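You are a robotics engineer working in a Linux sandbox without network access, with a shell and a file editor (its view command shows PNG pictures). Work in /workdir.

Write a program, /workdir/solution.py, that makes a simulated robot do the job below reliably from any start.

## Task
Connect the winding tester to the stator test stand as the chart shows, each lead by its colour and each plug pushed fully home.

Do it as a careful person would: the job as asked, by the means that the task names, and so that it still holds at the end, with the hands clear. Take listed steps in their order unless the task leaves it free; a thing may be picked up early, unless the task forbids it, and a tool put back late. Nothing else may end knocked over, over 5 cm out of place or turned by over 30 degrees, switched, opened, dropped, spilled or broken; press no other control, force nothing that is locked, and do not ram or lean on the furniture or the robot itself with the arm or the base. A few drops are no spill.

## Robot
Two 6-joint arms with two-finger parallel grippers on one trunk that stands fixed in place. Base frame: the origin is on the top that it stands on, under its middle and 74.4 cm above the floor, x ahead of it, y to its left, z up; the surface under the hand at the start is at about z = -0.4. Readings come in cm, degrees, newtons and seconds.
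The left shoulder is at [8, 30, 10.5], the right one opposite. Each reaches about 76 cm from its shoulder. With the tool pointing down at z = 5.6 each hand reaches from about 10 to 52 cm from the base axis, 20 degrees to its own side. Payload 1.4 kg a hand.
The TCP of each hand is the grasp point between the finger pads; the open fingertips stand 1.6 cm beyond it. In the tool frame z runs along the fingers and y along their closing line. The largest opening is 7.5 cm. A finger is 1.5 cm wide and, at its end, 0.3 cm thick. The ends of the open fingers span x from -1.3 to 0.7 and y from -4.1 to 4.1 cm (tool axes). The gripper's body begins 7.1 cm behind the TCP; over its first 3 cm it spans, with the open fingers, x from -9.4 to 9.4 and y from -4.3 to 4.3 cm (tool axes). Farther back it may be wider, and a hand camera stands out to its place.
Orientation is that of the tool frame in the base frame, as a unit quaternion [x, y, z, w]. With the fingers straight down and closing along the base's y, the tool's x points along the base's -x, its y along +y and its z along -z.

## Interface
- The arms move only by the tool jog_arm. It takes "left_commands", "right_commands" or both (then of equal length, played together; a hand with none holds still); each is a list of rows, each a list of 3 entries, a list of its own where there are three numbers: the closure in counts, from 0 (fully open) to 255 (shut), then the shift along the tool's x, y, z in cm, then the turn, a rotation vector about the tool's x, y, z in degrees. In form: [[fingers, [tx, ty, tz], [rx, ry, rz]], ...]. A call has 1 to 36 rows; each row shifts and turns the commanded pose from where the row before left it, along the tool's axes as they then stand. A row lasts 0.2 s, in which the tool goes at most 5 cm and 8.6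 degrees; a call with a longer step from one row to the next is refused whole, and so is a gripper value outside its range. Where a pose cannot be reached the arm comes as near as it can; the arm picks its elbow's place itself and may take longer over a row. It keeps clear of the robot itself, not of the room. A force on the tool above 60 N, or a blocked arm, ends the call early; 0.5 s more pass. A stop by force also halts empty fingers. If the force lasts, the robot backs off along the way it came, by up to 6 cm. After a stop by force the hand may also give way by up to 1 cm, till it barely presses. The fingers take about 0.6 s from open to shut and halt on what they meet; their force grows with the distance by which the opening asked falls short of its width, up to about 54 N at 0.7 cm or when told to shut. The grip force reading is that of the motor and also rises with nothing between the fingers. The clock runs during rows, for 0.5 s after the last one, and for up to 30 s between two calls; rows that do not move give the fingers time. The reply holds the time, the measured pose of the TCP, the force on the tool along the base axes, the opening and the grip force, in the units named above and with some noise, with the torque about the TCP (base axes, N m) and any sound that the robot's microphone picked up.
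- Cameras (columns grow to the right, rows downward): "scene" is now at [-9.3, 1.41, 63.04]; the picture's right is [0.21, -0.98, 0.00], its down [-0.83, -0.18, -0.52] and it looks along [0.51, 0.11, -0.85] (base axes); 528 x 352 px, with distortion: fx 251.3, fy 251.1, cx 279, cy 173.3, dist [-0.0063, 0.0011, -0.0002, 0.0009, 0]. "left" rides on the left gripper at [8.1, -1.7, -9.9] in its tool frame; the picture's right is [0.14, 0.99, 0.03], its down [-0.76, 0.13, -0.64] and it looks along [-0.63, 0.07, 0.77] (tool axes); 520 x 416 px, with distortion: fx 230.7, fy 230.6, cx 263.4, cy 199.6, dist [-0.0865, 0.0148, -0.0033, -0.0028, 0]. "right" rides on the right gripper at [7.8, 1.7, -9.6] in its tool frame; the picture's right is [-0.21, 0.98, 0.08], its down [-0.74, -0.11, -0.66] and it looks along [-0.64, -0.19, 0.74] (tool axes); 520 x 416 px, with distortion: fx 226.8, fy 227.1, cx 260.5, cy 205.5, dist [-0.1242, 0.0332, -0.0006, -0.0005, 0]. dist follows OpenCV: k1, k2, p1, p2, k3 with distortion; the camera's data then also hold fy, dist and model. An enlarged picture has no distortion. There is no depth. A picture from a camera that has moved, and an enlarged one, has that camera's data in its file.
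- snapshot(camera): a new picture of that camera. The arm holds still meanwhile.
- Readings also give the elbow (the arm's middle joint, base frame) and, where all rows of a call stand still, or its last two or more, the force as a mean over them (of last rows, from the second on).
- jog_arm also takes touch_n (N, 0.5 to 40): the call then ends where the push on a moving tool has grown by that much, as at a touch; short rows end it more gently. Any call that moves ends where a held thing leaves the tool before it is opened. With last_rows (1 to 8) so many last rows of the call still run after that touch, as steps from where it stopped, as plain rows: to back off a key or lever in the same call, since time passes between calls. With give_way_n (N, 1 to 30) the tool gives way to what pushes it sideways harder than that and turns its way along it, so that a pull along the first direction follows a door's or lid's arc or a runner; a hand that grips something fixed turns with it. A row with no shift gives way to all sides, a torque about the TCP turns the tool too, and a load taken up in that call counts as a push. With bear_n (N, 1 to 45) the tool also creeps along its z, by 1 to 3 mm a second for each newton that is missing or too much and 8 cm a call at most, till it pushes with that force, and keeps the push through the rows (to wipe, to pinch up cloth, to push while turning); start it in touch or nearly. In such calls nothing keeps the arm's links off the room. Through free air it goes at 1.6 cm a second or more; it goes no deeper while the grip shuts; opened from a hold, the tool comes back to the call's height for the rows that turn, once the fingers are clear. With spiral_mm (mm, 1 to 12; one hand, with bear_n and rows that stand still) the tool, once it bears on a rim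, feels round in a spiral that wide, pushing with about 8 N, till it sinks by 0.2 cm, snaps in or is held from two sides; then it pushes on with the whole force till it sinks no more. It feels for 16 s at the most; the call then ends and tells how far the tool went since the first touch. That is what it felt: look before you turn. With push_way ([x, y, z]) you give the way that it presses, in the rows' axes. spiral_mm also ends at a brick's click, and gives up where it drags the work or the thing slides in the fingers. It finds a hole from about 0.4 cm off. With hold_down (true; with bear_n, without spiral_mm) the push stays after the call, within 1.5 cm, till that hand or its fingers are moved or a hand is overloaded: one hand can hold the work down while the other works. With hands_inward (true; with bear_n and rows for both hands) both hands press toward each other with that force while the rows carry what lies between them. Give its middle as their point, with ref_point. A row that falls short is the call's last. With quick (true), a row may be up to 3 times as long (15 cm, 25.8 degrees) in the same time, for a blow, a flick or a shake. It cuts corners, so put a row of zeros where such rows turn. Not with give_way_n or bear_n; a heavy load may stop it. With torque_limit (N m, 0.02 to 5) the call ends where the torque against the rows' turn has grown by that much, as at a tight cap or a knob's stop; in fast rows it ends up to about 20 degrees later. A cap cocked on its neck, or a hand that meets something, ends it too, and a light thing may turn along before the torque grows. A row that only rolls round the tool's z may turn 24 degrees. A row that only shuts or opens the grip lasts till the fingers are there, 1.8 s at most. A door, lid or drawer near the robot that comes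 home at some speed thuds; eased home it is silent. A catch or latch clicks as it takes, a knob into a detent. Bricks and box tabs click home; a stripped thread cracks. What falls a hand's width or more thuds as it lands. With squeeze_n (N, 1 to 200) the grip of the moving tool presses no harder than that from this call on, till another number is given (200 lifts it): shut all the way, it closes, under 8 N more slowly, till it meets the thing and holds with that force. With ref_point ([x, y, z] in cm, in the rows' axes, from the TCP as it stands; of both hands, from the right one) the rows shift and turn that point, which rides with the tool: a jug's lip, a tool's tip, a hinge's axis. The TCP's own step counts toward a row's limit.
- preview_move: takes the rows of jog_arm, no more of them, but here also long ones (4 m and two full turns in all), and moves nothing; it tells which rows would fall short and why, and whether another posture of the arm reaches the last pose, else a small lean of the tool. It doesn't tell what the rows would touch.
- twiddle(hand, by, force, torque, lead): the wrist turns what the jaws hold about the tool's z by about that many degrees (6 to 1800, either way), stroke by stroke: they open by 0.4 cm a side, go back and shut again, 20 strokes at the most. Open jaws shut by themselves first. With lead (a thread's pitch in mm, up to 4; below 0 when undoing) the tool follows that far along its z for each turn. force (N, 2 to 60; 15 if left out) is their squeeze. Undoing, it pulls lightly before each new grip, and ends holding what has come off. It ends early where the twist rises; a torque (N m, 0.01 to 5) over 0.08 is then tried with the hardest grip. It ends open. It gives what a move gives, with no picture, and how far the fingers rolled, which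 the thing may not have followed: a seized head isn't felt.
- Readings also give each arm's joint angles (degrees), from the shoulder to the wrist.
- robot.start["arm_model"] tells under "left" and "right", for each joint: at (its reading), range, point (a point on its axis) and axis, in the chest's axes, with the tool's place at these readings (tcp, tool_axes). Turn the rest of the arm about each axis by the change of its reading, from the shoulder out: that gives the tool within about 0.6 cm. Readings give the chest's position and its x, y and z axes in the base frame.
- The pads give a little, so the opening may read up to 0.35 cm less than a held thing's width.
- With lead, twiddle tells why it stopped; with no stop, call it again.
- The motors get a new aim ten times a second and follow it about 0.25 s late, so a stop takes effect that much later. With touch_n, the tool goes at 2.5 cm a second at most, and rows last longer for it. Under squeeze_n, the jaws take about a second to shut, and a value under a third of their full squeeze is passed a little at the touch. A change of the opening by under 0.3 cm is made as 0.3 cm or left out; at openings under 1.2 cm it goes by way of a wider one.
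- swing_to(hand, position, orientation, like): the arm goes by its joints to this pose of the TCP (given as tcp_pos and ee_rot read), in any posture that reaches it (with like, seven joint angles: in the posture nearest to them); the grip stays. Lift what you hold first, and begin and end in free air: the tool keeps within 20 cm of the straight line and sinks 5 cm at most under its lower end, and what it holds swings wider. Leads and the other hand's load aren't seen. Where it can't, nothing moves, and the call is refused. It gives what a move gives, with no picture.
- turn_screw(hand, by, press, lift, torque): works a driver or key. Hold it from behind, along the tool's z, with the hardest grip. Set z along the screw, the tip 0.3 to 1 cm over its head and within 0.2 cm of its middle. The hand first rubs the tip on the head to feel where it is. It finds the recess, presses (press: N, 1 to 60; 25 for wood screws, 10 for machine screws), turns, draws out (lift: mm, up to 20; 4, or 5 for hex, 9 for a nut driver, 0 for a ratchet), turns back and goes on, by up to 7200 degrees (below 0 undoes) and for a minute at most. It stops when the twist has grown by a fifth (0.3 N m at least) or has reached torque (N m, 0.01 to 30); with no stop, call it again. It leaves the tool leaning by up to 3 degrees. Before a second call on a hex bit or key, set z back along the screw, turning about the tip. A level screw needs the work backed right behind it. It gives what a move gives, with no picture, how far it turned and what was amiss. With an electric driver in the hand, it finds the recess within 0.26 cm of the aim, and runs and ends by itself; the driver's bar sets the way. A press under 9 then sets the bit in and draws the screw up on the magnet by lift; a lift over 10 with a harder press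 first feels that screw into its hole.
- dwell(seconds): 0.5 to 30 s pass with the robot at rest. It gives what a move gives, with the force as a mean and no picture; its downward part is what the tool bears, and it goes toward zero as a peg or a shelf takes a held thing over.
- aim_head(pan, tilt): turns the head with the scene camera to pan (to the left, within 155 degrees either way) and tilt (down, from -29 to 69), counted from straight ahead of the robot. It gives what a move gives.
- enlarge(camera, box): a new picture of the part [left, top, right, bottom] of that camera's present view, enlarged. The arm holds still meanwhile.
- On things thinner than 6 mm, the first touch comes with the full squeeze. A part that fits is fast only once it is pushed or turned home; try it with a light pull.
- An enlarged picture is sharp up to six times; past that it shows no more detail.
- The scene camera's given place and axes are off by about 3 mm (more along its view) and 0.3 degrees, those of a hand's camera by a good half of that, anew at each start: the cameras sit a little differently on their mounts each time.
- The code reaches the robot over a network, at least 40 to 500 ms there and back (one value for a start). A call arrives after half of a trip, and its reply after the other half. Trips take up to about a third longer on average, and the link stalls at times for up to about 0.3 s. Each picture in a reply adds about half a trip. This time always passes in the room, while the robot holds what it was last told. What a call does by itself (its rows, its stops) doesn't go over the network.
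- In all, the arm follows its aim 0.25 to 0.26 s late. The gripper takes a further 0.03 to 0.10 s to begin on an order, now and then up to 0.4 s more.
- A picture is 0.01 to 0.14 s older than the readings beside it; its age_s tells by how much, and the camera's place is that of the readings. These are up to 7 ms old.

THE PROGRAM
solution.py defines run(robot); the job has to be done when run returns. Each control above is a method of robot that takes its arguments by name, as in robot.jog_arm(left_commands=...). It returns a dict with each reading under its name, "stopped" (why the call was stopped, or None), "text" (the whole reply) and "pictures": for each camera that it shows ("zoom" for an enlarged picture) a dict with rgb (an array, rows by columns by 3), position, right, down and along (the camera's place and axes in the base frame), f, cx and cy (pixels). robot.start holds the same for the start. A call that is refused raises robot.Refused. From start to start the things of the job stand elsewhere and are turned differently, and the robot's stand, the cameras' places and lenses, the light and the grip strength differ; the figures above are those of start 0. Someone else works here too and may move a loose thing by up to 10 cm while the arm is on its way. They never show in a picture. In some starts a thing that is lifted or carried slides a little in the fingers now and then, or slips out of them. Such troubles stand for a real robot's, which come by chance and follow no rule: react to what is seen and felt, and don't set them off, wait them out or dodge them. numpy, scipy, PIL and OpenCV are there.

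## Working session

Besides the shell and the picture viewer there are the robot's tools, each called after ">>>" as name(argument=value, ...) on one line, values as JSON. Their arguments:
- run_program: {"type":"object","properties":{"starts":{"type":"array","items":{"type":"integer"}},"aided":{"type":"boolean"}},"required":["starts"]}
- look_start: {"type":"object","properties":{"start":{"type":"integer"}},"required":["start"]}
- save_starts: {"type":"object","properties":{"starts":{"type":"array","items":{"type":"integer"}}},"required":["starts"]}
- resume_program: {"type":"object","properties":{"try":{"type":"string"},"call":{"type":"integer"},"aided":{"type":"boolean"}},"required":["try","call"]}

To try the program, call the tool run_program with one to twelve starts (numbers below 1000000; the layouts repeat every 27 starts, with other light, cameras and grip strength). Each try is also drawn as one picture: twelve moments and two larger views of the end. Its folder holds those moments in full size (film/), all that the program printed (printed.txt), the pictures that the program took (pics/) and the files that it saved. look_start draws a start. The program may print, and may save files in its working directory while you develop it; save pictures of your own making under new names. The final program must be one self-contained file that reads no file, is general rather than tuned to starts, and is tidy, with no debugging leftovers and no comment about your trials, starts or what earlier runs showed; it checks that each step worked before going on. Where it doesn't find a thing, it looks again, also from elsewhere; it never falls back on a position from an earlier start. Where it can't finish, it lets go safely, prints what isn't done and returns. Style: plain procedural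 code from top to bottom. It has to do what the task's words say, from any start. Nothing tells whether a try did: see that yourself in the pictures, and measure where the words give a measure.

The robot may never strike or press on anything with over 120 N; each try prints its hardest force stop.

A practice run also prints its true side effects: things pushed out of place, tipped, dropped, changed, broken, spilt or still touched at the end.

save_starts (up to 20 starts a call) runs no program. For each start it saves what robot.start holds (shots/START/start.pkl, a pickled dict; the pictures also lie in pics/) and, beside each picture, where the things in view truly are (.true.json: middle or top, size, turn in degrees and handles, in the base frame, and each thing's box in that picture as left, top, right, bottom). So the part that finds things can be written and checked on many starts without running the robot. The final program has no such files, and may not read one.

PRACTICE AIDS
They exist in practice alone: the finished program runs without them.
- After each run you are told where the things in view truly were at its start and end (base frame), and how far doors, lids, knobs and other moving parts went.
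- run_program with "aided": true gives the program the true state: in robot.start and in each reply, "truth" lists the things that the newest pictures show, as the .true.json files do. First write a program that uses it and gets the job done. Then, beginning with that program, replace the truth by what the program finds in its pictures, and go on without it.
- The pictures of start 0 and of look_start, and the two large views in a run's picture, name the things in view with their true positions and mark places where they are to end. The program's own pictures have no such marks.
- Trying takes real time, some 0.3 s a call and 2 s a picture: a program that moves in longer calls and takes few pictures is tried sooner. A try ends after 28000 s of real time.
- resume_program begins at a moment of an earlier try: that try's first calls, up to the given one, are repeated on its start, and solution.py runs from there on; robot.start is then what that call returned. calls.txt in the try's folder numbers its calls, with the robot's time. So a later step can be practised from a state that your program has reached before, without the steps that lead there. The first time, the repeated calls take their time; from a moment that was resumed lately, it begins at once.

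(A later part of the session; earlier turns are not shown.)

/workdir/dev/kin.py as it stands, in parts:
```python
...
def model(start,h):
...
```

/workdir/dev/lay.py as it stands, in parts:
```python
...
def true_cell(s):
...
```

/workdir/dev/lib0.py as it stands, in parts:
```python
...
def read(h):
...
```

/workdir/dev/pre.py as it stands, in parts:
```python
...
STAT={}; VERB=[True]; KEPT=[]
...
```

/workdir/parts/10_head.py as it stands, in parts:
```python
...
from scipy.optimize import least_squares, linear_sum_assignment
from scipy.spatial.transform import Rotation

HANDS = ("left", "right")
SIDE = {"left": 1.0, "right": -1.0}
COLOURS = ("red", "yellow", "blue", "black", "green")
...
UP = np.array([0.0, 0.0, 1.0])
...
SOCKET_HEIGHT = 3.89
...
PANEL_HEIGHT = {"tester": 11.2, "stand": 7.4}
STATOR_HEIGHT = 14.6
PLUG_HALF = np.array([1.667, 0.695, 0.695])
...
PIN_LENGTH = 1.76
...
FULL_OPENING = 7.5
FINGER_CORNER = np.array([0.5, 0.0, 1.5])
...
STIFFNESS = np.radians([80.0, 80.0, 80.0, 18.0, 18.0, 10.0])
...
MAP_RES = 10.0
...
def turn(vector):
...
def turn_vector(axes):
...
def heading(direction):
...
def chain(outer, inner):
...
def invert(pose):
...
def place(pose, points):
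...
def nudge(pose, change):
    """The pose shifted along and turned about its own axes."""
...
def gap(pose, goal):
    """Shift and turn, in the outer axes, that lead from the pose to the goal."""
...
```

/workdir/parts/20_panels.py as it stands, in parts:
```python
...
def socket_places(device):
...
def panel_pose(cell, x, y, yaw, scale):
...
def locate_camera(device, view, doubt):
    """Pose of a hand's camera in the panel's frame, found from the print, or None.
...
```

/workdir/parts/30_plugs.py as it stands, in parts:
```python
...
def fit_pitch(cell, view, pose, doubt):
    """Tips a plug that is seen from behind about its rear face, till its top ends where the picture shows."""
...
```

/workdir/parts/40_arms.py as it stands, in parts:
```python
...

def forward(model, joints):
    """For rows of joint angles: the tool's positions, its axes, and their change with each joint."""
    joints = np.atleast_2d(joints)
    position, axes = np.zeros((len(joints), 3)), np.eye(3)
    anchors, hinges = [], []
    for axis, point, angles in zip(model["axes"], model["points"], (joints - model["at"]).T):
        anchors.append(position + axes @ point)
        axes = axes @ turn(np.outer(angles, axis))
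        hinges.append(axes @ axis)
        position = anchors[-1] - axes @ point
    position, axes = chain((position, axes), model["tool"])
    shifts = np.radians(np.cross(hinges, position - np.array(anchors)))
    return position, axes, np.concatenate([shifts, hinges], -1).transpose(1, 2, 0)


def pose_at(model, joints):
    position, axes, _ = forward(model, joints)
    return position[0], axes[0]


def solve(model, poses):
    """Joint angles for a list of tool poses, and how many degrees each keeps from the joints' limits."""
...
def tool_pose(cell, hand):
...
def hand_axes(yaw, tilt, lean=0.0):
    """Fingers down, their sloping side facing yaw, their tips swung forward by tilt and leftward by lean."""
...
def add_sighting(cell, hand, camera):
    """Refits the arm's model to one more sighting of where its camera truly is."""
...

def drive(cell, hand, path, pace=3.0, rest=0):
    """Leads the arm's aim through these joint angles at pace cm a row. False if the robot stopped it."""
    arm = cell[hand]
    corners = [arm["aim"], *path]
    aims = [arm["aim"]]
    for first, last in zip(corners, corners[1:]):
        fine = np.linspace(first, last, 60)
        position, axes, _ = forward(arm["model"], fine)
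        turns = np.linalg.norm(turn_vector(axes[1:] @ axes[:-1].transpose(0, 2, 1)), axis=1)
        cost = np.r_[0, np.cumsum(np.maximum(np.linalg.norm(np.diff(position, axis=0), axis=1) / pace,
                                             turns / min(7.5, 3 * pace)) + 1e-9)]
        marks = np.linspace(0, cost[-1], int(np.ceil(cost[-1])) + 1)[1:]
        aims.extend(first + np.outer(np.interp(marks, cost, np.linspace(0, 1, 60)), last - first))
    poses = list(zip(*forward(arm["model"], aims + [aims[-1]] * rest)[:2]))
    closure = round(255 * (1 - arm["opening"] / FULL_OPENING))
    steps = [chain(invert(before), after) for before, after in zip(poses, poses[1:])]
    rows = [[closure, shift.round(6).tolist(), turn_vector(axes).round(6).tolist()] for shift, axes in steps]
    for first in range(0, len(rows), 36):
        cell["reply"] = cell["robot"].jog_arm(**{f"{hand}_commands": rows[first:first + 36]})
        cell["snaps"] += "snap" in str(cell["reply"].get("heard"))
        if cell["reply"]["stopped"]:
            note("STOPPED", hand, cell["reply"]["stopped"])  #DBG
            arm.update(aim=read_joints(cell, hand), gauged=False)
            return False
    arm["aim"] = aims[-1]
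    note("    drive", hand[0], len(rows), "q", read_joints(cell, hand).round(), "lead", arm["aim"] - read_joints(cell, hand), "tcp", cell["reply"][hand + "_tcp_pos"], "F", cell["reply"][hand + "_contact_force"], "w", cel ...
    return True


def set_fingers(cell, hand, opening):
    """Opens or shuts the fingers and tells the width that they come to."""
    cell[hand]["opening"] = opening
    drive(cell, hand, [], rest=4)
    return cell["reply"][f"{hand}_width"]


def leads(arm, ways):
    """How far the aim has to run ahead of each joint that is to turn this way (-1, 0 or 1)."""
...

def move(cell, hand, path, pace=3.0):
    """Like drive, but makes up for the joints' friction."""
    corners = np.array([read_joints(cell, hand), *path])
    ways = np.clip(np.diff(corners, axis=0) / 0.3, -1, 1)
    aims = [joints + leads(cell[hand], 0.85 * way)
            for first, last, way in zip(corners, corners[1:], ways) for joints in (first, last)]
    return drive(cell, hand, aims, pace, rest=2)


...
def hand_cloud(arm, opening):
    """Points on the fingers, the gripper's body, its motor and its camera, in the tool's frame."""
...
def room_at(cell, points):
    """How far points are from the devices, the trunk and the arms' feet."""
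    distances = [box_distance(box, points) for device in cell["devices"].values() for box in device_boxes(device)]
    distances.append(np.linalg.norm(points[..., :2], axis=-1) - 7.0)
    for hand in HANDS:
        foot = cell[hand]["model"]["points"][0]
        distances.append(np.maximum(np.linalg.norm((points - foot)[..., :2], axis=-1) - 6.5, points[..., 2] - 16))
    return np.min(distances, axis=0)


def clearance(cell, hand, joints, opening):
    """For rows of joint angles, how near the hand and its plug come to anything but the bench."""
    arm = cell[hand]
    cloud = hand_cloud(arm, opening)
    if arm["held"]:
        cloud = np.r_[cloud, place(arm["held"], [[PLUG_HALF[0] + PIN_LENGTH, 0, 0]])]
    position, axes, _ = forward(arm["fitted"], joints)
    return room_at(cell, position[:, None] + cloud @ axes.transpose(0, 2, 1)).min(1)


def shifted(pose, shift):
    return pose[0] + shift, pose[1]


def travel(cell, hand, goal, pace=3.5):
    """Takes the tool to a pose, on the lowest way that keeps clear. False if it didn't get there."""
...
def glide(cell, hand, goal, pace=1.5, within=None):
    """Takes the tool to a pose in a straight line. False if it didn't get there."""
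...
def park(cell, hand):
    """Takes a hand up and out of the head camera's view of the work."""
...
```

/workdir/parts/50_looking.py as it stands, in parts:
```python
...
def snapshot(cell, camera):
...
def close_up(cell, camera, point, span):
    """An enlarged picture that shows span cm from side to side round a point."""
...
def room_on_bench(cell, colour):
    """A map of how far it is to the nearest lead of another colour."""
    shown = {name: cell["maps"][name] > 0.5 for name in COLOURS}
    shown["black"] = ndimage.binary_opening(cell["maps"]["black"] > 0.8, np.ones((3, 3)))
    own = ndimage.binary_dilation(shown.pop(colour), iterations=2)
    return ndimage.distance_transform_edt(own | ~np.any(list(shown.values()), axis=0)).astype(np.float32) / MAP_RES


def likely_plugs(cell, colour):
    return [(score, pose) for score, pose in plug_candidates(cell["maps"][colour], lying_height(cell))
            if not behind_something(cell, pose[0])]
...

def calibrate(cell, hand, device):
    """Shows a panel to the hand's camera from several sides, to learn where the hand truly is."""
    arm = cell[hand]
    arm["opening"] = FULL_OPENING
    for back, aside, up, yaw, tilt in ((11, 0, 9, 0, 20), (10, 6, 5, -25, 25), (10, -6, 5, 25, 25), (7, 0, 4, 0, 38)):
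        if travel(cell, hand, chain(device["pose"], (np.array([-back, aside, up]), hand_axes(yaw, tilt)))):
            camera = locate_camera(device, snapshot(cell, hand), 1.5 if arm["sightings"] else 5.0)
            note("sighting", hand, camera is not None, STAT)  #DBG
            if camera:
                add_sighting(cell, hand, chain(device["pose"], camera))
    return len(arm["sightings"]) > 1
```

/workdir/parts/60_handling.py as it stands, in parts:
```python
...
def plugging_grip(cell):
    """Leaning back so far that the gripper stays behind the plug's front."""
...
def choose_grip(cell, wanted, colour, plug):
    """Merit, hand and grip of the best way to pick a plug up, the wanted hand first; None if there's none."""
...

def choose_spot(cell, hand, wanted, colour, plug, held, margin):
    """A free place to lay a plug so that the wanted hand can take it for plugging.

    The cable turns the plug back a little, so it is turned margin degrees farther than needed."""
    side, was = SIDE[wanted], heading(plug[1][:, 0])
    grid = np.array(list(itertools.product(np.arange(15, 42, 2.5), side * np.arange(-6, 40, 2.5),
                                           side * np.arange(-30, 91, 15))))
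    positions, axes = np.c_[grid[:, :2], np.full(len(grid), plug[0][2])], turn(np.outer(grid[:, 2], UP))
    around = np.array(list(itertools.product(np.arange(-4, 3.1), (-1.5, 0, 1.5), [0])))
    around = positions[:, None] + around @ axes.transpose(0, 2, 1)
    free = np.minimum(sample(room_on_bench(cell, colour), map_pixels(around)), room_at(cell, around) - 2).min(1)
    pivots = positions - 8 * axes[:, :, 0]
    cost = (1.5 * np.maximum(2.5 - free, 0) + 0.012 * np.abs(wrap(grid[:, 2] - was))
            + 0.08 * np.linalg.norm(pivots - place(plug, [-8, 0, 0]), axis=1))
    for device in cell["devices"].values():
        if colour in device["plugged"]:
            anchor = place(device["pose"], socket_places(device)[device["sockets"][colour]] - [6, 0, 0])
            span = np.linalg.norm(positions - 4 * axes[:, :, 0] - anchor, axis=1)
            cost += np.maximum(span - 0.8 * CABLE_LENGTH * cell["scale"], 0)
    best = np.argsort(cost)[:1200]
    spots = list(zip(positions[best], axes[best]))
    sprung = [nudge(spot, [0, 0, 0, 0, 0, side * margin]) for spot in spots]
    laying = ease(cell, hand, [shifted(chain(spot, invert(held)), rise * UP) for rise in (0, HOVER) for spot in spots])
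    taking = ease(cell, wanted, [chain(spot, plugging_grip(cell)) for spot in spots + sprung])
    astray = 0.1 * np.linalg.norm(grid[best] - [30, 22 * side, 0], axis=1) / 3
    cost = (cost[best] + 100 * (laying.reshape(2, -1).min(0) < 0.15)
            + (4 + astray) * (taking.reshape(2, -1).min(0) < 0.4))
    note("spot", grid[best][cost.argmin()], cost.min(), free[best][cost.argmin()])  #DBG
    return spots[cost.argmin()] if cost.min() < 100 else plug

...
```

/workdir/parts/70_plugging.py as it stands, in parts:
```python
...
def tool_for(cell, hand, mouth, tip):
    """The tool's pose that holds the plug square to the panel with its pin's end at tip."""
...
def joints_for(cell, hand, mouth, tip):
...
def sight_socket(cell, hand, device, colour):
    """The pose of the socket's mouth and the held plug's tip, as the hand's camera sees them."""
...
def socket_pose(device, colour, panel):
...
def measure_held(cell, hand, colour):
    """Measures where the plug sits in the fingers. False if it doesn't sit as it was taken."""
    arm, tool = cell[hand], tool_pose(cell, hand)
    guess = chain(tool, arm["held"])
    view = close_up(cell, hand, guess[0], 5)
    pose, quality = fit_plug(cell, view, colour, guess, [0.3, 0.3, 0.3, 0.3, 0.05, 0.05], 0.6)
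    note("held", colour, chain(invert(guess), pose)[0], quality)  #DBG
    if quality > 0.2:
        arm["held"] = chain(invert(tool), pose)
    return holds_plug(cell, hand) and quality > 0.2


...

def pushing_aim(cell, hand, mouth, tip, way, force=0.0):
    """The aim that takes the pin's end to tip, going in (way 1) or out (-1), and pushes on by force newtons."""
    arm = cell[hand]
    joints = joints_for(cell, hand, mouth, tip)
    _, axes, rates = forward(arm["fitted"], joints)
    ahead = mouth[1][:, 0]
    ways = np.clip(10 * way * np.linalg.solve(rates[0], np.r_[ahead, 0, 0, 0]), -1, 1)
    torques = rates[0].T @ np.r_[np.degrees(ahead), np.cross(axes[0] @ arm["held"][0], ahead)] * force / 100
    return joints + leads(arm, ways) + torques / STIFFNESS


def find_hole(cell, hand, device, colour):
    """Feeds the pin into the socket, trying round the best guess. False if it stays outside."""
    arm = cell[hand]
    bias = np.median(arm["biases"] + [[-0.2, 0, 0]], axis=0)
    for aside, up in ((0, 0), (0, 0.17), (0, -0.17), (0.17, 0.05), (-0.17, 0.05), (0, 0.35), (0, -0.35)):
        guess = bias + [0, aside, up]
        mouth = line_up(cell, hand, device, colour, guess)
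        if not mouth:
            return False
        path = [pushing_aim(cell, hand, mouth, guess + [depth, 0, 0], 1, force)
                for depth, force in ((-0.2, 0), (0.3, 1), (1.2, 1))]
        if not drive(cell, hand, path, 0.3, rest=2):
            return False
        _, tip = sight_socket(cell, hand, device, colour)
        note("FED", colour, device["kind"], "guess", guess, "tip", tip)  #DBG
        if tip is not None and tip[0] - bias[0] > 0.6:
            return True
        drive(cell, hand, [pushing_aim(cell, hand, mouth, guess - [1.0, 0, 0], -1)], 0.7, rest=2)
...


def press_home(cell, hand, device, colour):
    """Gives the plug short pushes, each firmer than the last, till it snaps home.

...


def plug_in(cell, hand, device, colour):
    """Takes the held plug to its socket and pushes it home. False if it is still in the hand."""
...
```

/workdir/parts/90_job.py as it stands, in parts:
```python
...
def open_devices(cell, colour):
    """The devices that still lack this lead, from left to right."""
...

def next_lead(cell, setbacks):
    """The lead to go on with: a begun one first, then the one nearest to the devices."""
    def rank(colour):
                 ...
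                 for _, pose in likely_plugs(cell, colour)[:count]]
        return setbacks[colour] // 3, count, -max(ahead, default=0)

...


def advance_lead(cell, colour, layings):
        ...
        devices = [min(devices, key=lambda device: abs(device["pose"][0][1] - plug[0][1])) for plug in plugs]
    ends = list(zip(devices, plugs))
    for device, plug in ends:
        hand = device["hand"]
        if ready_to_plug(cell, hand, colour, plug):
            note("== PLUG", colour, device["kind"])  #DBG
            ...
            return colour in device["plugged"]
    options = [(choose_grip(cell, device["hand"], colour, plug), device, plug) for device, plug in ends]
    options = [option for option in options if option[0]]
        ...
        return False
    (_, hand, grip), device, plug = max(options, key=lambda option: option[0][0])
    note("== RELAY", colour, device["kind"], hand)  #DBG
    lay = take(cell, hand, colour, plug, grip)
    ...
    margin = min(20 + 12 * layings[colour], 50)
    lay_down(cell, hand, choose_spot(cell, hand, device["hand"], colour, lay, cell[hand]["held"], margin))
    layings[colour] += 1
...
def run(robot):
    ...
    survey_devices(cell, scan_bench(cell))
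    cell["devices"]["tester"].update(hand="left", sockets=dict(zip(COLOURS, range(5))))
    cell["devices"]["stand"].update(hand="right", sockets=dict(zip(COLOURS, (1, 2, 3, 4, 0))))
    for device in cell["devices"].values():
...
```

View /workdir/runs/016_start0/film.png

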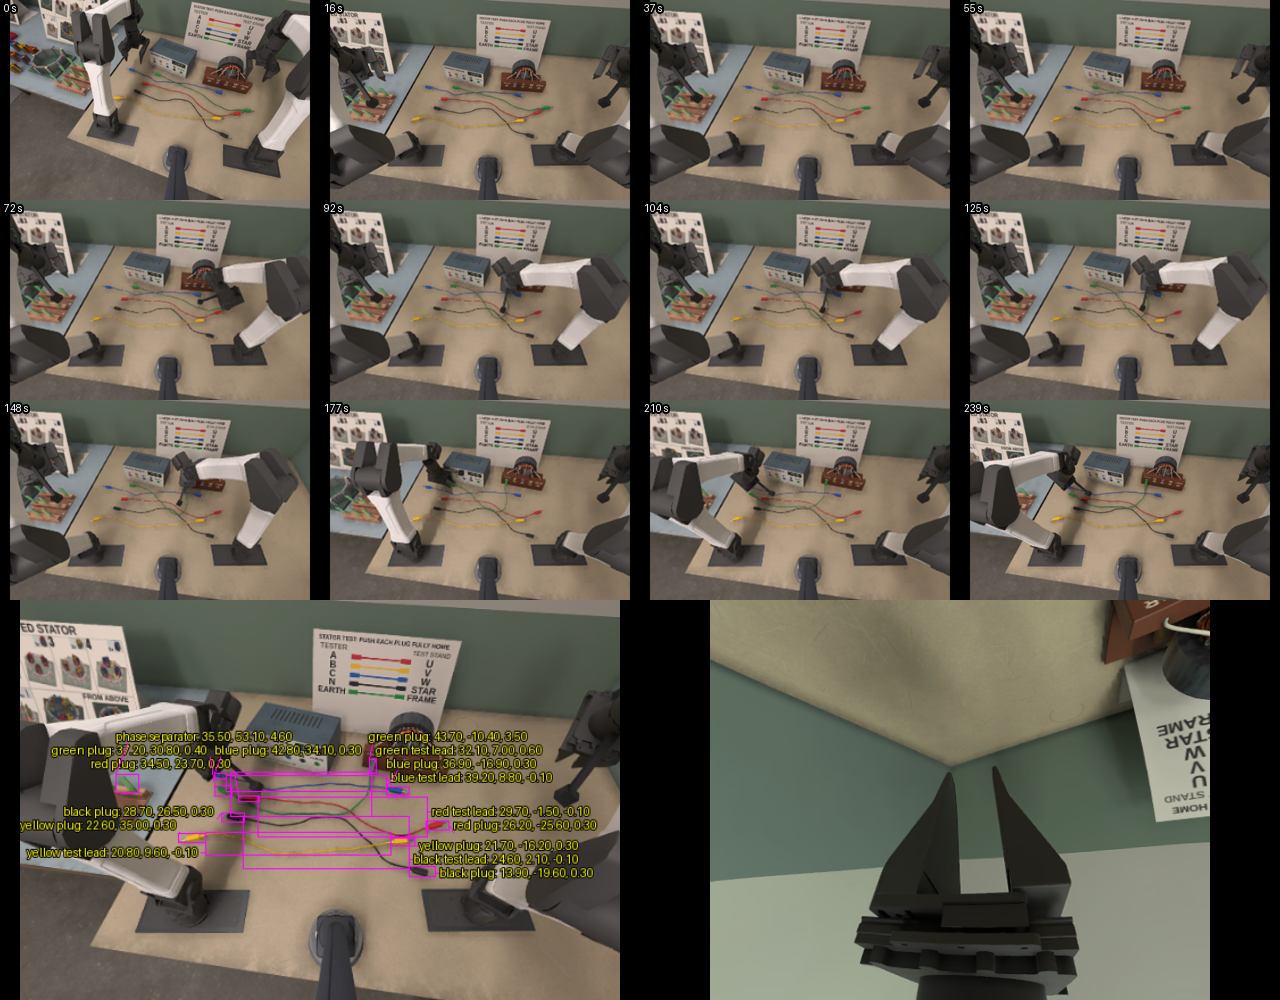

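```bash
cd /workdir && python3 - <<'EOF'
p='parts/40_arms.py'; s=open(p).read()
old=s[s.index("def forward(model"):s.index("def pose_at")]
new='''def link_frames(model, joints):
    """For rows of joint angles: the tool's poses, and each joint's places and axes."""
    joints = np.atleast_2d(joints)
    position, axes = np.zeros((len(joints), 3)), np.eye(3)
    anchors, hinges = [], []
    for axis, point, angles in zip(model["axes"], model["points"], (joints - model["at"]).T):
        anchors.append(position + axes @ point)
        axes = axes @ turn(np.outer(angles, axis))
        hinges.append(axes @ axis)
        position = anchors[-1] - axes @ point
    return chain((position, axes), model["tool"]), np.array(anchors), np.array(hinges)


def forward(model, joints):
    """For rows of joint angles: the tool's positions, its axes, and their change with each joint."""
    (position, axes), anchors, hinges = link_frames(model, joints)
    shifts = np.radians(np.cross(hinges, position - anchors))
    return position, axes, np.concatenate([shifts, hinges], -1).transpose(1, 2, 0)


'''
s=s.replace(old,new)
old=s[s.index("def clearance("):s.index("def shifted")]
new='''def arm_cloud(arm, joints, opening):
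    """For rows of joint angles, balls (centres and radii) that stand for the links, the hand and its plug."""
    (position, axes), anchors, _ = link_frames(arm["fitted"], joints)
    cloud = hand_cloud(arm, opening)
    if arm["held"]:
        cloud = np.r_[cloud, place(arm["held"], [[PLUG_HALF[0] + PIN_LENGTH, 0, 0]])]
    links = np.concatenate([np.linspace(anchors[2], anchors[3], 8), anchors[4:]]).transpose(1, 0, 2)
    return (np.concatenate([position[:, None] + cloud @ axes.transpose(0, 2, 1), links], axis=1),
            np.r_[np.zeros(len(cloud)), np.linspace(6.5, 4.0, 8), 4.0, 4.0])


def arm_gap(cell, hand, joints, opening):
    """For rows of joint angles, how near this arm comes to the other."""
    other = OTHER[hand]
    centres, radii = arm_cloud(cell[hand], joints, opening)
    others, other_radii = arm_cloud(cell[other], read_joints(cell, other), cell[other]["opening"])
    return np.array([(cdist(each, others[0]) - radii[:, None] - other_radii).min() - 2.0 for each in centres])


def clearance(cell, hand, joints, opening):
    """For rows of joint angles, how near the arm and its plug come to anything but the bench."""
    centres, radii = arm_cloud(cell[hand], joints, opening)
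    return np.minimum((room_at(cell, centres) - radii).min(1), arm_gap(cell, hand, joints, opening))


'''
s=s.replace(old,new)
open(p,'w').write(s)
p='parts/10_head.py'; s=open(p).read()
s=s.replace('from scipy.spatial.transform','from scipy.spatial.distance import cdist\nfrom scipy.spatial.transform')
s=s.replace('SIDE = {','OTHER = {"left": "right", "right": "left"}\nSIDE = {')
open(p,'w').write(s)
EOF
cat > dev/c6.py <<'EOF'
exec(open('/workdir/dev/pre.py').read()); exec(open('/workdir/dev/lay.py').read())
Q={}
read_joints=lambda cell,hand:Q[hand]
cell,T=true_cell(5)
styles=np.array(list(itertools.product((-40,-25,-10,5),(25,35,45,55,65,75),(-90,-45,0,45,90))))
for kind,x,y,yaw in [('stand',40,-19,-6),('stand',47,-21,4),('stand',39,-20,-20),('stand',45,-26,14),('stand',40,-23,-23),('stand',49.5,-16,10),('stand',39,-27,4),('stand',43,-12,-3),('tester',46,22,-10),('tester',47,14,-17),('tester',43,11,14),('tester',45,1.6,-12)]:
    dev=dict(true_cell(5)[0]['devices'][kind]); dev['pose']=panel_pose(cell,x,y,yaw,1); cell['devices']={kind:dev}
    h=dev['hand']; o=OTHER[h]; cell[h]['held']=invert(plugging_grip(cell)); cell[h]['opening']=1.3; cell[o]['held']=None
    out=[]
    for i in (0,2,4):
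        q,r=solve(cell[h]['fitted'],[tool_for(cell,h,chain(dev['pose'],(socket_places(dev)[i],np.eye(3))),np.array([1.7,0,0]))]); Q[h]=q[0]
        pt=place(dev['pose'],[8.2,0,14.6-3.89] if kind=='stand' else [7,-2,11.2-3.89])
        rad=heading(pt-cell[o]['model']['points'][0])
        A=[hand_axes(rad+a*SIDE[o],t)@turn([0,0,sp*SIDE[o]]) for a,t,sp in styles]
        tools=[(pt-a@[0,0,1.5],a) for a in A]
        J,room=solve(cell[o]['fitted'],tools); g=arm_gap(cell,o,J,0)
        c,rr=arm_cloud(cell[o],J,0); cl=(room_at(cell,c)-rr)[:,18:].min(1)
        m=np.minimum(np.minimum(room/3,g),cl*3); b=m.argmax()
        out.append(f'r{r[0]:.0f} {styles[b]} room{room[b]:.0f} gap{g[b]:.1f} cl{cl[b]:.1f} n{(m>1).sum()} |')
    print(kind,x,y,yaw,*out)
EOF
python3 dev/c6.py
```

```text
stand 40 -19 -6 r53 [-40  65   0] room35 gap1.3 cl1.0 n1 | r39 [-25  55   0] room24 gap1.7 cl1.5 n2 | r31 [-25  55   0] room24 gap6.0 cl1.5 n20 |
stand 47 -21 4 r56 [-25  75   0] room48 gap-0.1 cl0.4 n0 | r49 [-10  65   0] room34 gap0.3 cl1.0 n0 | r48 [ 5 65  0] room37 gap3.9 cl1.0 n7 |
stand 39 -20 -20 r54 [  5  45 -90] room27 gap-0.8 cl1.4 n0 | r42 [-10  55   0] room28 gap0.6 cl1.5 n0 | r28 [-10  55   0] room28 gap3.5 cl1.5 n13 |
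stand 45 -26 14 r42 [-25  75   0] room40 gap0.9 cl0.4 n0 | r43 [-25  75   0] room40 gap1.5 cl0.4 n1 | r50 [ 5 65  0] room20 gap5.3 cl1.0 n6 |
stand 40 -23 -23 r54 [-25  65 -90] room20 gap-2.0 cl0.2 n0 | r41 [-40  75   0] room15 gap-0.5 cl0.3 n0 | r28 [-10  65   0] room39 gap3.4 cl1.0 n5 |
stand 49.5 -16 10 r65 [-40  75   0] room40 gap1.3 cl0.4 n1 | r58 [-40  75   0] room40 gap1.9 cl0.4 n1 | r56 [-25  65   0] room39 gap6.2 cl1.0 n15 |
stand 39 -27 4 r34 [-40  75   0] room17 gap2.2 cl0.4 n1 | r30 [-40  75   0] room17 gap2.9 cl0.4 n1 | r33 [-10  65   0] room40 gap6.1 cl1.0 n8 |
stand 43 -12 -3 r59 [-25  45 -90] room29 gap1.3 cl1.4 n1 | r52 [-40  55   0] room28 gap1.9 cl1.5 n4 | r41 [-25  55   0] room53 gap5.9 cl1.5 n31 |
tester 46 22 -10 r48 [-10  55   0] room35 gap5.8 cl1.5 n19 | r46 [-40  65   0] room23 gap2.1 cl1.0 n2 | r50 [-40  65   0] room23 gap0.6 cl1.0 n0 |
tester 47 14 -17 r54 [-25  45   0] room32 gap5.6 cl2.0 n38 | r53 [-40  55 -45] room27 gap2.7 cl0.8 n7 | r59 [-40  65   0] room44 gap0.7 cl1.0 n0 |
tester 43 11 14 r43 [-40  45   0] room17 gap5.1 cl2.0 n25 | r57 [-40  55 -45] room43 gap0.9 cl0.8 n0 | r53 [-25  45 -90] room51 gap-0.5 cl1.4 n0 |
tester 45 1.6 -12 r58 [-40  35 -45] room23 gap6.6 cl2.0 n55 | r69 [-40  35 -45] room23 gap2.3 cl2.0 n6 | r63 [-25  25 -90] room22 gap1.6 cl2.4 n1 |
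```

```bash
cd /workdir && sed -e "s/(socket_places(dev)\[i\],np.eye(3))/(socket_places(dev)[i],turn([-SIDE[h]*LEAN,0,0]))/" -e "s/^Q={}/Q={};LEAN=float(sys.argv[1])/" dev/c6.py > dev/c7.py; python3 dev/c7.py 20; echo; python3 dev/c7.py 30
```

```text
stand 40 -19 -6 r39 [-40  65   0] room35 gap1.6 cl1.0 n1 | r29 [-40  65   0] room35 gap4.0 cl1.0 n7 | r27 [ 5 55  0] room43 gap6.8 cl1.5 n26 |
stand 47 -21 4 r48 [-25  75   0] room48 gap-0.6 cl0.4 n0 | r45 [-25  75   0] room48 gap3.0 cl0.4 n2 | r49 [ 5 65  0] room37 gap7.7 cl1.0 n8 |
stand 39 -20 -20 r42 [  5  45 -90] room27 gap-0.2 cl1.4 n0 | r28 [-40  75   0] room39 gap2.7 cl0.4 n1 | r19 [-10  55   0] room28 gap7.2 cl1.5 n22 |
stand 45 -26 14 r40 [-25  75   0] room40 gap1.0 cl0.4 n0 | r46 [-25  55  90] room11 gap2.0 cl0.8 n4 | r52 [ 5 65  0] room20 gap8.7 cl1.0 n6 |
stand 40 -23 -23 r42 [-40  75   0] room15 gap-0.4 cl0.3 n0 | r28 [-40  75   0] room15 gap2.5 cl0.3 n0 | r20 [-10  65   0] room39 gap7.2 cl1.0 n9 |
stand 49.5 -16 10 r57 [-25  65   0] room39 gap1.2 cl1.0 n2 | r54 [-25  65   0] room39 gap3.0 cl1.0 n7 | r58 [-25  65   0] room39 gap8.9 cl1.0 n16 |
stand 39 -27 4 r28 [-40  75   0] room17 gap1.8 cl0.4 n1 | r30 [-10  55 -90] room18 gap3.1 cl0.8 n5 | r39 [-10  65   0] room40 gap8.8 cl1.0 n9 |
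stand 43 -12 -3 r53 [-40  55   0] room28 gap2.5 cl1.5 n3 | r41 [-40  55   0] room28 gap3.4 cl1.5 n14 | r34 [-10  45   0] room25 gap7.7 cl2.0 n41 |
tester 46 22 -10 r53 [-10  55   0] room35 gap9.3 cl1.5 n20 | r45 [-25  65   0] room53 gap3.4 cl1.0 n12 | r44 [-40  65   0] room23 gap0.5 cl1.0 n0 |
tester 47 14 -17 r57 [-10  45   0] room44 gap8.1 cl2.0 n41 | r51 [-25  45 -90] room44 gap4.4 cl1.4 n25 | r52 [-40  55 -45] room27 gap2.0 cl0.8 n1 |
tester 43 11 14 r31 [-25  45   0] room45 gap7.5 cl2.0 n48 | r43 [-40  65   0] room43 gap2.7 cl1.0 n9 | r61 [-40  45   0] room17 gap-0.4 cl2.0 n0 |
tester 45 1.6 -12 r52 [-25  25 -90] room22 gap7.9 cl2.4 n73 | r58 [-40  45 -90] room46 gap4.5 cl1.4 n28 | r70 [-25  25   0] room10 gap1.6 cl2.8 n1 |

stand 40 -19 -6 r32 [-25  55   0] room24 gap1.6 cl1.5 n3 | r25 [-25  55   0] room24 gap4.1 cl1.5 n15 | r25 [ 5 55  0] room43 gap8.8 cl1.5 n26 |
stand 47 -21 4 r44 [-25  75   0] room48 gap-0.1 cl0.4 n0 | r44 [-10  65   0] room34 gap3.1 cl1.0 n6 | r50 [ 5 65  0] room37 gap9.4 cl1.0 n8 |
stand 39 -20 -20 r34 [-40  75   0] room39 gap-0.1 cl0.4 n0 | r21 [-25  65   0] room50 gap2.8 cl1.0 n6 | r15 [-10  55   0] room28 gap9.2 cl1.5 n22 |
stand 45 -26 14 r39 [-25  75   0] room40 gap0.7 cl0.4 n0 | r48 [ 5 65  0] room20 gap2.9 cl1.0 n6 | r43 [ 5 65  0] room20 gap10.4 cl1.0 n6 |
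stand 40 -23 -23 r34 [-40  75   0] room15 gap-0.0 cl0.3 n0 | r22 [-10  65   0] room39 gap0.8 cl1.0 n0 | r17 [-10  65   0] room39 gap8.9 cl1.0 n9 |
stand 49.5 -16 10 r53 [-25  65   0] room39 gap1.0 cl1.0 n2 | r53 [-25  65   0] room39 gap4.8 cl1.0 n13 | r54 [-25  65   0] room39 gap10.5 cl1.0 n16 |
stand 39 -27 4 r25 [-40  75   0] room17 gap1.9 cl0.4 n1 | r30 [-10  65   0] room40 gap4.1 cl1.0 n8 | r42 [-10  65   0] room40 gap10.5 cl1.0 n9 |
stand 43 -12 -3 r46 [-40  55   0] room28 gap2.0 cl1.5 n3 | r35 [-40  55   0] room28 gap4.8 cl1.5 n24 | r31 [-10  45   0] room25 gap9.5 cl2.0 n41 |
tester 46 22 -10 r48 [-10  55   0] room35 gap11.1 cl1.5 n20 | r45 [-10  55   0] room35 gap3.8 cl1.5 n18 | r41 [-40  75   0] room39 gap0.7 cl0.4 n0 |
tester 47 14 -17 r51 [-10  45   0] room44 gap9.7 cl2.0 n41 | r51 [-40  55   0] room44 gap4.5 cl1.5 n36 | r49 [-40  55 -45] room27 gap2.1 cl0.8 n2 |
tester 43 11 14 r25 [ 5 45  0] room54 gap7.7 cl2.0 n48 | r36 [-40  55   0] room50 gap4.0 cl1.5 n18 | r52 [ 5 35 45] room19 gap-0.2 cl2.0 n0 |
tester 45 1.6 -12 r49 [  5  25 -45] room25 gap8.9 cl2.5 n73 | r53 [-40  35 -90] room28 gap5.3 cl1.9 n47 | r63 [-40  35 -45] room23 gap1.9 cl2.0 n5 |
```

```bash
cd /workdir && python3 - <<'EOF'
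p='parts/40_arms.py'; s=open(p).read()
old=s[s.index("def drive("):s.index("def set_fingers")]
new='''def rows_through(arm, aims):
    poses = list(zip(*forward(arm["model"], [arm["aim"], *aims])[:2]))
    closure = round(255 * (1 - arm["opening"] / FULL_OPENING))
    steps = [chain(invert(before), after) for before, after in zip(poses, poses[1:])]
    return [[closure, shift.round(6).tolist(), turn_vector(axes).round(6).tolist()] for shift, axes in steps]


def jog(cell, aims):
    """Gives each hand named its aims, one a row. False if the robot stopped."""
    rows = {f"{hand}_commands": rows_through(cell[hand], aims[hand]) for hand in aims}
    for first in range(0, max(map(len, rows.values())), 36):
        cell["reply"] = cell["robot"].jog_arm(**{name: rows[name][first:first + 36] for name in rows})
        cell["snaps"] += "snap" in str(cell["reply"].get("heard"))
        if cell["reply"]["stopped"]:
            note("STOPPED", list(aims), cell["reply"]["stopped"])  #DBG
            for hand in aims:
                cell[hand].update(aim=read_joints(cell, hand), gauged=False)
            return False
    for hand in aims:
        cell[hand]["aim"] = aims[hand][-1]
        note("    drive", hand[0], len(aims[hand]), "q", read_joints(cell, hand).round(), "lead", aims[hand][-1] - read_joints(cell, hand), "tcp", cell["reply"][hand + "_tcp_pos"], "F", cell["reply"][hand + "_contact_force"], "w", cell["reply"][hand + "_width"])  #DBG
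    for l in [l for l in cell["reply"]["text"].splitlines() if not l.startswith(("left_", "right_", "chest", "head", "time")) and "allow a turn" not in l]: note("SAYS", l)  #DBG
    return True


def drive(cell, hand, path, pace=3.0, rest=0):
    """Leads the arm's aim through these joint angles at pace cm a row. False if the robot stopped it."""
    arm = cell[hand]
    aims = [arm["aim"]]
    for first, last in zip([arm["aim"], *path], path):
        position, axes, _ = forward(arm["model"], np.linspace(first, last, 60))
        turns = np.linalg.norm(turn_vector(axes[1:] @ axes[:-1].transpose(0, 2, 1)), axis=1)
        cost = np.r_[0, np.cumsum(np.maximum(np.linalg.norm(np.diff(position, axis=0), axis=1) / pace,
                                             turns / min(7.5, 3 * pace)) + 1e-9)]
        marks = np.linspace(0, cost[-1], int(np.ceil(cost[-1])) + 1)[1:]
        aims.extend(first + np.outer(np.interp(marks, cost, np.linspace(0, 1, 60)), last - first))
    return jog(cell, {hand: aims[1:] + aims[-1:] * rest})


'''
s=s.replace(old,new)
s=s.replace('''def move(cell''','''def strain(arm, joints, point, force):
    """How far the aim has to lie beyond the joints for a point of the tool to bear on something with this force."""
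    _, axes, rates = forward(arm["fitted"], joints)
    return rates[0].T @ np.r_[np.degrees(force), np.cross(axes[0] @ point, force)] / 100 / STIFFNESS


def move(cell''')
old=s[s.index("def arm_gap("):s.index("def shifted")]
new='''def clearance(cell, hand, joints, opening):
    """For rows of joint angles, how near the arm and its plug come to anything but the bench."""
    other = cell[OTHER[hand]]
    centres, radii = arm_cloud(cell[hand], joints, opening)
    beside = arm_cloud(other, read_joints(cell, OTHER[hand]), other["opening"])
    return np.minimum((room_at(cell, centres) - radii).min(1), cloud_gap((centres, radii), beside))


def cloud_gap(moving, standing):
    """For each posture of one arm, how near it comes to the other, allowing for the space between the balls."""
    return np.array([(cdist(centres, standing[0][0]) - moving[1][:, None] - standing[1]).min() - 2.0
                     for centres in moving[0]])


'''
s=s.replace(old,new)
open(p,'w').write(s)

p='parts/70_plugging.py'; s=open(p).read()
s=s.replace('''    if quality > 0.2:
        arm["held"] = chain(invert(tool), pose)
''','''    if quality > 0.2:
        arm["held"] = chain(invert(tool), fit_pitch(cell, view, pose, 4.0))
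''')
s=s.replace("[0.3, 0.3, 0.3, 0.3, 0.05, 0.05]","[0.4, 0.3, 0.3, 0.3, 0.05, 0.05]")
old=s[s.index("def pushing_aim"):s.index("def find_hole")]
new='''def pushing_aim(cell, hand, mouth, tip, way, force=0.0):
    """The aim that takes the pin's end to tip, going in (way 1) or out (-1), and pushes on by force newtons."""
    arm, ahead = cell[hand], mouth[1][:, 0]
    joints = joints_for(cell, hand, mouth, tip)
    ways = np.linalg.solve(forward(arm["fitted"], joints)[2][0], np.r_[way * ahead, 0, 0, 0])
    return joints + leads(arm, np.clip(10 * ways, -1, 1)) + strain(arm, joints, arm["held"][0], force * ahead)


'''
s=s.replace(old,new)
s=s.replace("((-0.2, 0), (0.3, 1), (1.2, 1))","((-0.2, 0), (0.3, 1.5), (1.2, 2.5))")
s=s.replace("tip[0] - bias[0] > 0.6","tip[0] - bias[0] > 0.55")
old=s[s.index("def press_home"):s.index("def plug_in")]
new='''def choose_hold(cell, hand, device, colour, working):
    """Merit and pose for this hand's shut fingers on the device's top, beside the other arm's working joints."""
    arm, side = cell[hand], SIDE[hand]
    across = socket_places(device)[device["sockets"][colour], 1] / device["scale"]
    tops = {"stand": [(8.5, 0, STATOR_HEIGHT)],
            "tester": [(9, share * across, PANEL_HEIGHT["tester"]) for share in (0.3, 0.9)]}[device["kind"]]
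    tops = place(device["pose"], (np.array(tops) - SOCKET_HEIGHT * UP) * device["scale"])
    outward = heading(tops[0] - arm["model"]["points"][0])
    tools = [(top - axes @ FINGER_CORNER, axes) for top in tops for axes in (
        hand_axes(outward - side * yaw, tilt) @ turn([0, 0, spin])
        for yaw, tilt, spin in itertools.product((-5, 10, 25, 40), range(20, 71, 10), (-45, 0, 45)))]
    joints, room = solve(arm["fitted"], tools + [shifted(tool, 3 * UP) for tool in tools])
    centres, radii = arm_cloud(arm, joints[:len(tools)], 0.0)
    apart = cloud_gap((centres, radii), arm_cloud(cell[OTHER[hand]], working, 2 * PLUG_HALF[1]))
    tips = np.array([tool[0] for tool in tools])
    clear = (room_at(cell, centres) - radii + 9 * (np.linalg.norm(centres - tips[:, None], axis=-1) < 4)).min(1)
    merits = (np.min([apart / 3.5, (room.reshape(2, -1).min(0) - 5) / 15, clear / 1.2], axis=0).clip(max=1)
              - 0.4 * np.array([tool[1][2, 2] for tool in tools]))
    note("hold", hand, merits.max(), "apart", apart[merits.argmax()], "clear", clear[merits.argmax()], joints[merits.argmax()].round())  #DBG
    return merits.max(), tools[merits.argmax()]


def plugging_hand(cell, device, colour):
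    """The hand that is to plug this lead in, so that the other can hold the device."""
    mouth = socket_pose(device, colour, device["pose"])
    tools = [chain(chain(mouth, ([-back, 0, 0], np.eye(3))), plugging_grip(cell)) for back in (6, 1.5, -3)]
    merits = {}
    for hand in HANDS:
        joints, room = solve(cell[hand]["fitted"], tools)
        merits[hand] = (min(choose_hold(cell, OTHER[hand], device, colour, joints[1])[0], room.min() / 12, 1)
                        - np.linalg.norm(mouth[0] - cell[hand]["model"]["points"][0]) / 100)
    note("hands", colour, device["kind"], merits)  #DBG
    return max(HANDS, key=merits.get)


def press_home(cell, hand, device, colour):
    """Pushes the plug, each time more firmly, till it snaps home, while the other hand holds the device."""
    other, snaps = OTHER[hand], cell["snaps"]
    merit, hold = choose_hold(cell, other, device, colour, read_joints(cell, hand))
    cell[other]["opening"] = 0.0
    held = (merit > 0.3 and travel(cell, other, shifted(hold, 3 * UP))
            and glide(cell, other, shifted(hold, -0.7 * UP), 0.7))
    note("touch", held, tool_pose(cell, other)[0] - hold[0])  #DBG
    close_up(cell, "scene", hold[0], 50)  #DBG
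    mouth, tip = sight_socket(cell, hand, device, colour)
    first = mouth
    for force in (6, 9, 12, 15, 19, 23, 28, 34):
        if not mouth or cell["snaps"] > snaps or np.linalg.norm(mouth[0] - first[0]) > 1.0:
            break
        shares = (0.25, 0.5, 0.75, 1, 1, 1, 1, 1, 0.75, 0.5, 0.25, 0, 0)
        aims = {hand: [pushing_aim(cell, hand, mouth, tip + [0.3, 0, 0], 1, share * force) for share in shares]}
        if held:
            joints = read_joints(cell, other)
            aims[other] = [joints + leads(cell[other], 0) + strain(cell[other], joints, FINGER_CORNER, -3 * UP - share * (
                min(3 + 0.7 * force, 15) * UP + 0.35 * force * mouth[1][:, 0])) for share in shares]
        if not jog(cell, aims):
            break
        mouth, tip = sight_socket(cell, hand, device, colour)
        note("PUSH", colour, device["kind"], force, tip, mouth and gap(first, mouth)[[0, 1, 5]], "holder", tool_pose(cell, other)[0] - hold[0], cell["snaps"] > snaps)  #DBG
    if held:
        glide(cell, other, shifted(hold, 3 * UP))
    park(cell, other)
    if mouth and cell["snaps"] > snaps:
        cell[hand]["biases"].append(tip - [PIN_LENGTH * cell["scale"], 0, 0])
        note("BIAS", colour, hand, cell[hand]["biases"][-1])  #DBG
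        measure_held(cell, hand, colour)  #DBG
    return cell["snaps"] > snaps


'''
s=s.replace(old,new)
open(p,'w').write(s)

p='parts/90_job.py'; s=open(p).read()
s=s.replace('''    ends = list(zip(devices, plugs))
    for device, plug in ends:
        hand = device["hand"]
''','''    ends = [(device, plug, plugging_hand(cell, device, colour)) for device, plug in zip(devices, plugs)]
    if ONLY: ends = [e for e in ends if e[0]["kind"] in ONLY] or ends  #DBG
    for device, plug, hand in ends:
''')
s=s.replace('''[(choose_grip(cell, device["hand"], colour, plug), device, plug) for device, plug in ends]''','''[(choose_grip(cell, wanted, colour, plug), wanted, plug) for _, plug, wanted in ends]''')
s=s.replace('''(_, hand, grip), device, plug = max''','''(_, hand, grip), wanted, plug = max''')
s=s.replace('''note("== RELAY", colour, device["kind"], hand)''','''note("== RELAY", colour, hand, "for", wanted)''')
s=s.replace('''choose_spot(cell, hand, device["hand"], colour''','''choose_spot(cell, hand, wanted, colour''')
s=s.replace('''def next_lead(cell, setbacks):''','''def next_lead(cell, setbacks, layings):''')
s=s.replace('''return setbacks[colour] // 3, count, -max''','''if FIRST: return FIRST.index(colour) if len(open_devices(cell, colour)) == 2 and setbacks[colour] < 2 else 9  #DBG
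        return setbacks[colour] // 3, count, not layings[colour], -max''')
s=s.replace("next_lead(cell, setbacks)\n","next_lead(cell, setbacks, layings)\n")
s=s.replace('''    for device in cell["devices"].values():
        calibrate(cell, device["hand"], device)
        park(cell, device["hand"])
''','''    for hand in HANDS:
        calibrate(cell, hand)
        park(cell, hand)
''').replace('hand="left", ','').replace('hand="right", ','')
open(p,'w').write(s)

p='parts/50_looking.py'; s=open(p).read()
old=s[s.index("def calibrate"):]
new='''def calibrate(cell, hand):
    """Shows the panels to the hand's camera from several sides, to learn where the hand truly is."""
    arm = cell[hand]
    arm["opening"] = FULL_OPENING
    far, near = sorted(cell["devices"].values(), key=lambda device: SIDE[hand] * device["pose"][0][1])
    for device, back, aside, up, yaw, tilt in ((near, 11, 0, 9, 0, 20), (near, 10, 6, 5, -25, 25), (near, 7, 0, 4, 0, 38),
                                               (near, 10, -6, 5, 25, 25), (far, 9, 5, 6, -25, 38)):
        pose = np.array([-back, SIDE[hand] * aside, up]), hand_axes(SIDE[hand] * yaw, tilt)
        if travel(cell, hand, chain(device["pose"], pose)):
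            camera = locate_camera(device, snapshot(cell, hand), 1.5 if arm["sightings"] else 5.0)
            note("sighting", hand, camera is not None, STAT)  #DBG
            if camera:
                add_sighting(cell, hand, chain(device["pose"], camera))
    return len(arm["sightings"]) > 1


'''
s=s.replace(old,new)
s=s.replace('''    shown["black"] = ndimage.binary_opening(cell["maps"]["black"] > 0.8, np.ones((3, 3)))
    own = ndimage.binary_dilation(shown.pop(colour), iterations=2)
    return ndimage.distance_transform_edt(own | ~np.any(list(shown.values()), axis=0)).astype(np.float32) / MAP_RES
''','''    own = ndimage.binary_dilation(shown.pop(colour), iterations=2)
    if "black" in shown:
        patches, _ = ndimage.label(ndimage.binary_opening((cell["maps"]["black"] > 0.8) & ~own, np.ones((2, 2))))
        shown["black"] = (patches > 0) & (np.bincount(patches.ravel())[patches] > 1.5 * MAP_RES ** 2)
    return ndimage.distance_transform_edt(own | ~np.any(list(shown.values()), axis=0)).astype(np.float32) / MAP_RES
''').replace('nearest lead of another colour."""','nearest lead of another colour. Small dark patches are shadows."""')
open(p,'w').write(s)

p='parts/60_handling.py'; s=open(p).read()
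s=s.replace("np.arange(15, 42, 2.5), side * np.arange(-6, 40, 2.5),\n                                           side * np.arange(-30, 91, 15))))","np.arange(15, 42, 2.5), side * np.arange(-21, 40, 2.5),\n                                           np.arange(-90, 91, 15))))")
s=s.replace("sprung = [nudge(spot, [0, 0, 0, 0, 0, side * margin]) for spot in spots]","sprung = [nudge(spot, [0, 0, 0, 0, 0, np.sign(was) * margin]) for spot in spots]")
s=s.replace('''    best = np.argsort(cost)[:1200]''','''    cost += 0.1 * np.maximum((pivots - place(plug, [-8, 0, 0])) @ plug[1][:, 0], 0)
    best = np.argsort(cost)[:1500]''')
open(p,'w').write(s)
EOF
cat >> dev/prelude.py <<'EOF'
ONLY=[]; FIRST=[]
EOF
cat > dev/c6.py <<'EOF'
exec(open('/workdir/dev/pre.py').read()); exec(open('/workdir/dev/lay.py').read())
L=[]
note=lambda *a:L.append(a)
cell,T=true_cell(5)
for kind,x,y,yaw in [('stand',40,-19,-6),('stand',47,-21,4),('stand',39,-20,-20),('stand',45,-26,14),('stand',40,-23,-23),('stand',49.5,-16,10),('stand',39,-27,4),('stand',43,-12,-3),('stand',43,-26,-8),('tester',46,22,-10),('tester',47,14,-17),('tester',43,11,14),('tester',45,1.6,-12)]:
    dev=dict(true_cell(5)[0]['devices'][kind]); dev['pose']=panel_pose(cell,x,y,yaw,1); cell['devices']={kind:dev}
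    out=[]
    for c in sorted(COLOURS,key=dev['sockets'].get):
        t=time.time(); h=plugging_hand(cell,dev,c); l=[a for a in L[-3:] if a[1]==OTHER[h]][0]
        out.append(f'{h[0].upper()} m{l[2]:.2f} ap{l[4]:.1f} |')
    print(kind,x,y,yaw,*out,round(time.time()-t,1))
EOF
python3 dev/c6.py
```

```text
stand 40 -19 -6 L m1.35 ap4.1 | L m1.35 ap3.6 | R m0.65 ap1.6 | R m1.14 ap4.4 | R m1.20 ap5.9 | 0.1
stand 47 -21 4 R m-0.14 ap-1.0 | R m0.11 ap-0.1 | R m0.19 ap0.2 | R m0.64 ap1.8 | R m0.96 ap3.9 | 0.1
stand 39 -20 -20 L m1.35 ap4.1 | L m1.35 ap3.6 | L m1.35 ap3.6 | R m0.59 ap3.2 | R m1.20 ap3.7 | 0.0
stand 45 -26 14 R m0.08 ap-0.2 | R m0.30 ap0.6 | R m0.53 ap1.7 | R m0.94 ap3.2 | R m0.94 ap6.2 | 0.1
stand 40 -23 -23 L m1.35 ap3.8 | L m1.35 ap3.5 | R m-0.03 ap-0.6 | R m0.34 ap1.3 | R m1.11 ap3.4 | 0.0
stand 49.5 -16 10 L m1.26 ap3.9 | R m0.35 ap0.7 | R m0.53 ap2.2 | R m1.14 ap3.6 | R m1.20 ap4.4 | 0.1
stand 39 -27 4 R m0.46 ap1.1 | R m0.53 ap1.4 | R m0.51 ap1.3 | R m1.14 ap4.4 | R m1.14 ap6.2 | 0.0
stand 43 -12 -3 L m1.35 ap4.1 | L m1.20 ap3.9 | L m1.15 ap3.0 | R m1.20 ap4.1 | R m1.26 ap5.3 | 0.1
stand 43 -26 -8 R m-0.39 ap-1.9 | R m-0.63 ap-2.7 | R m-0.22 ap-1.2 | R m0.34 ap0.7 | R m0.53 ap3.1 | 0.1
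tester 46 22 -10 L m-0.14 ap3.0 | L m-0.14 ap0.1 | L m0.21 ap0.9 | L m0.80 ap2.3 | L m1.14 ap3.8 | 0.1
tester 47 14 -17 L m1.02 ap3.2 | L m0.97 ap2.7 | L m0.88 ap2.6 | L m1.09 ap4.1 | L m1.20 ap4.0 | 0.1
tester 43 11 14 L m1.02 ap3.5 | R m0.84 ap1.7 | R m0.88 ap1.9 | R m1.31 ap3.8 | R m1.31 ap4.2 | 0.1
tester 45 1.6 -12 L m1.26 ap4.4 | L m1.26 ap4.0 | L m1.10 ap3.0 | L m0.99 ap2.8 | R m1.26 ap4.0 | 0.1
```

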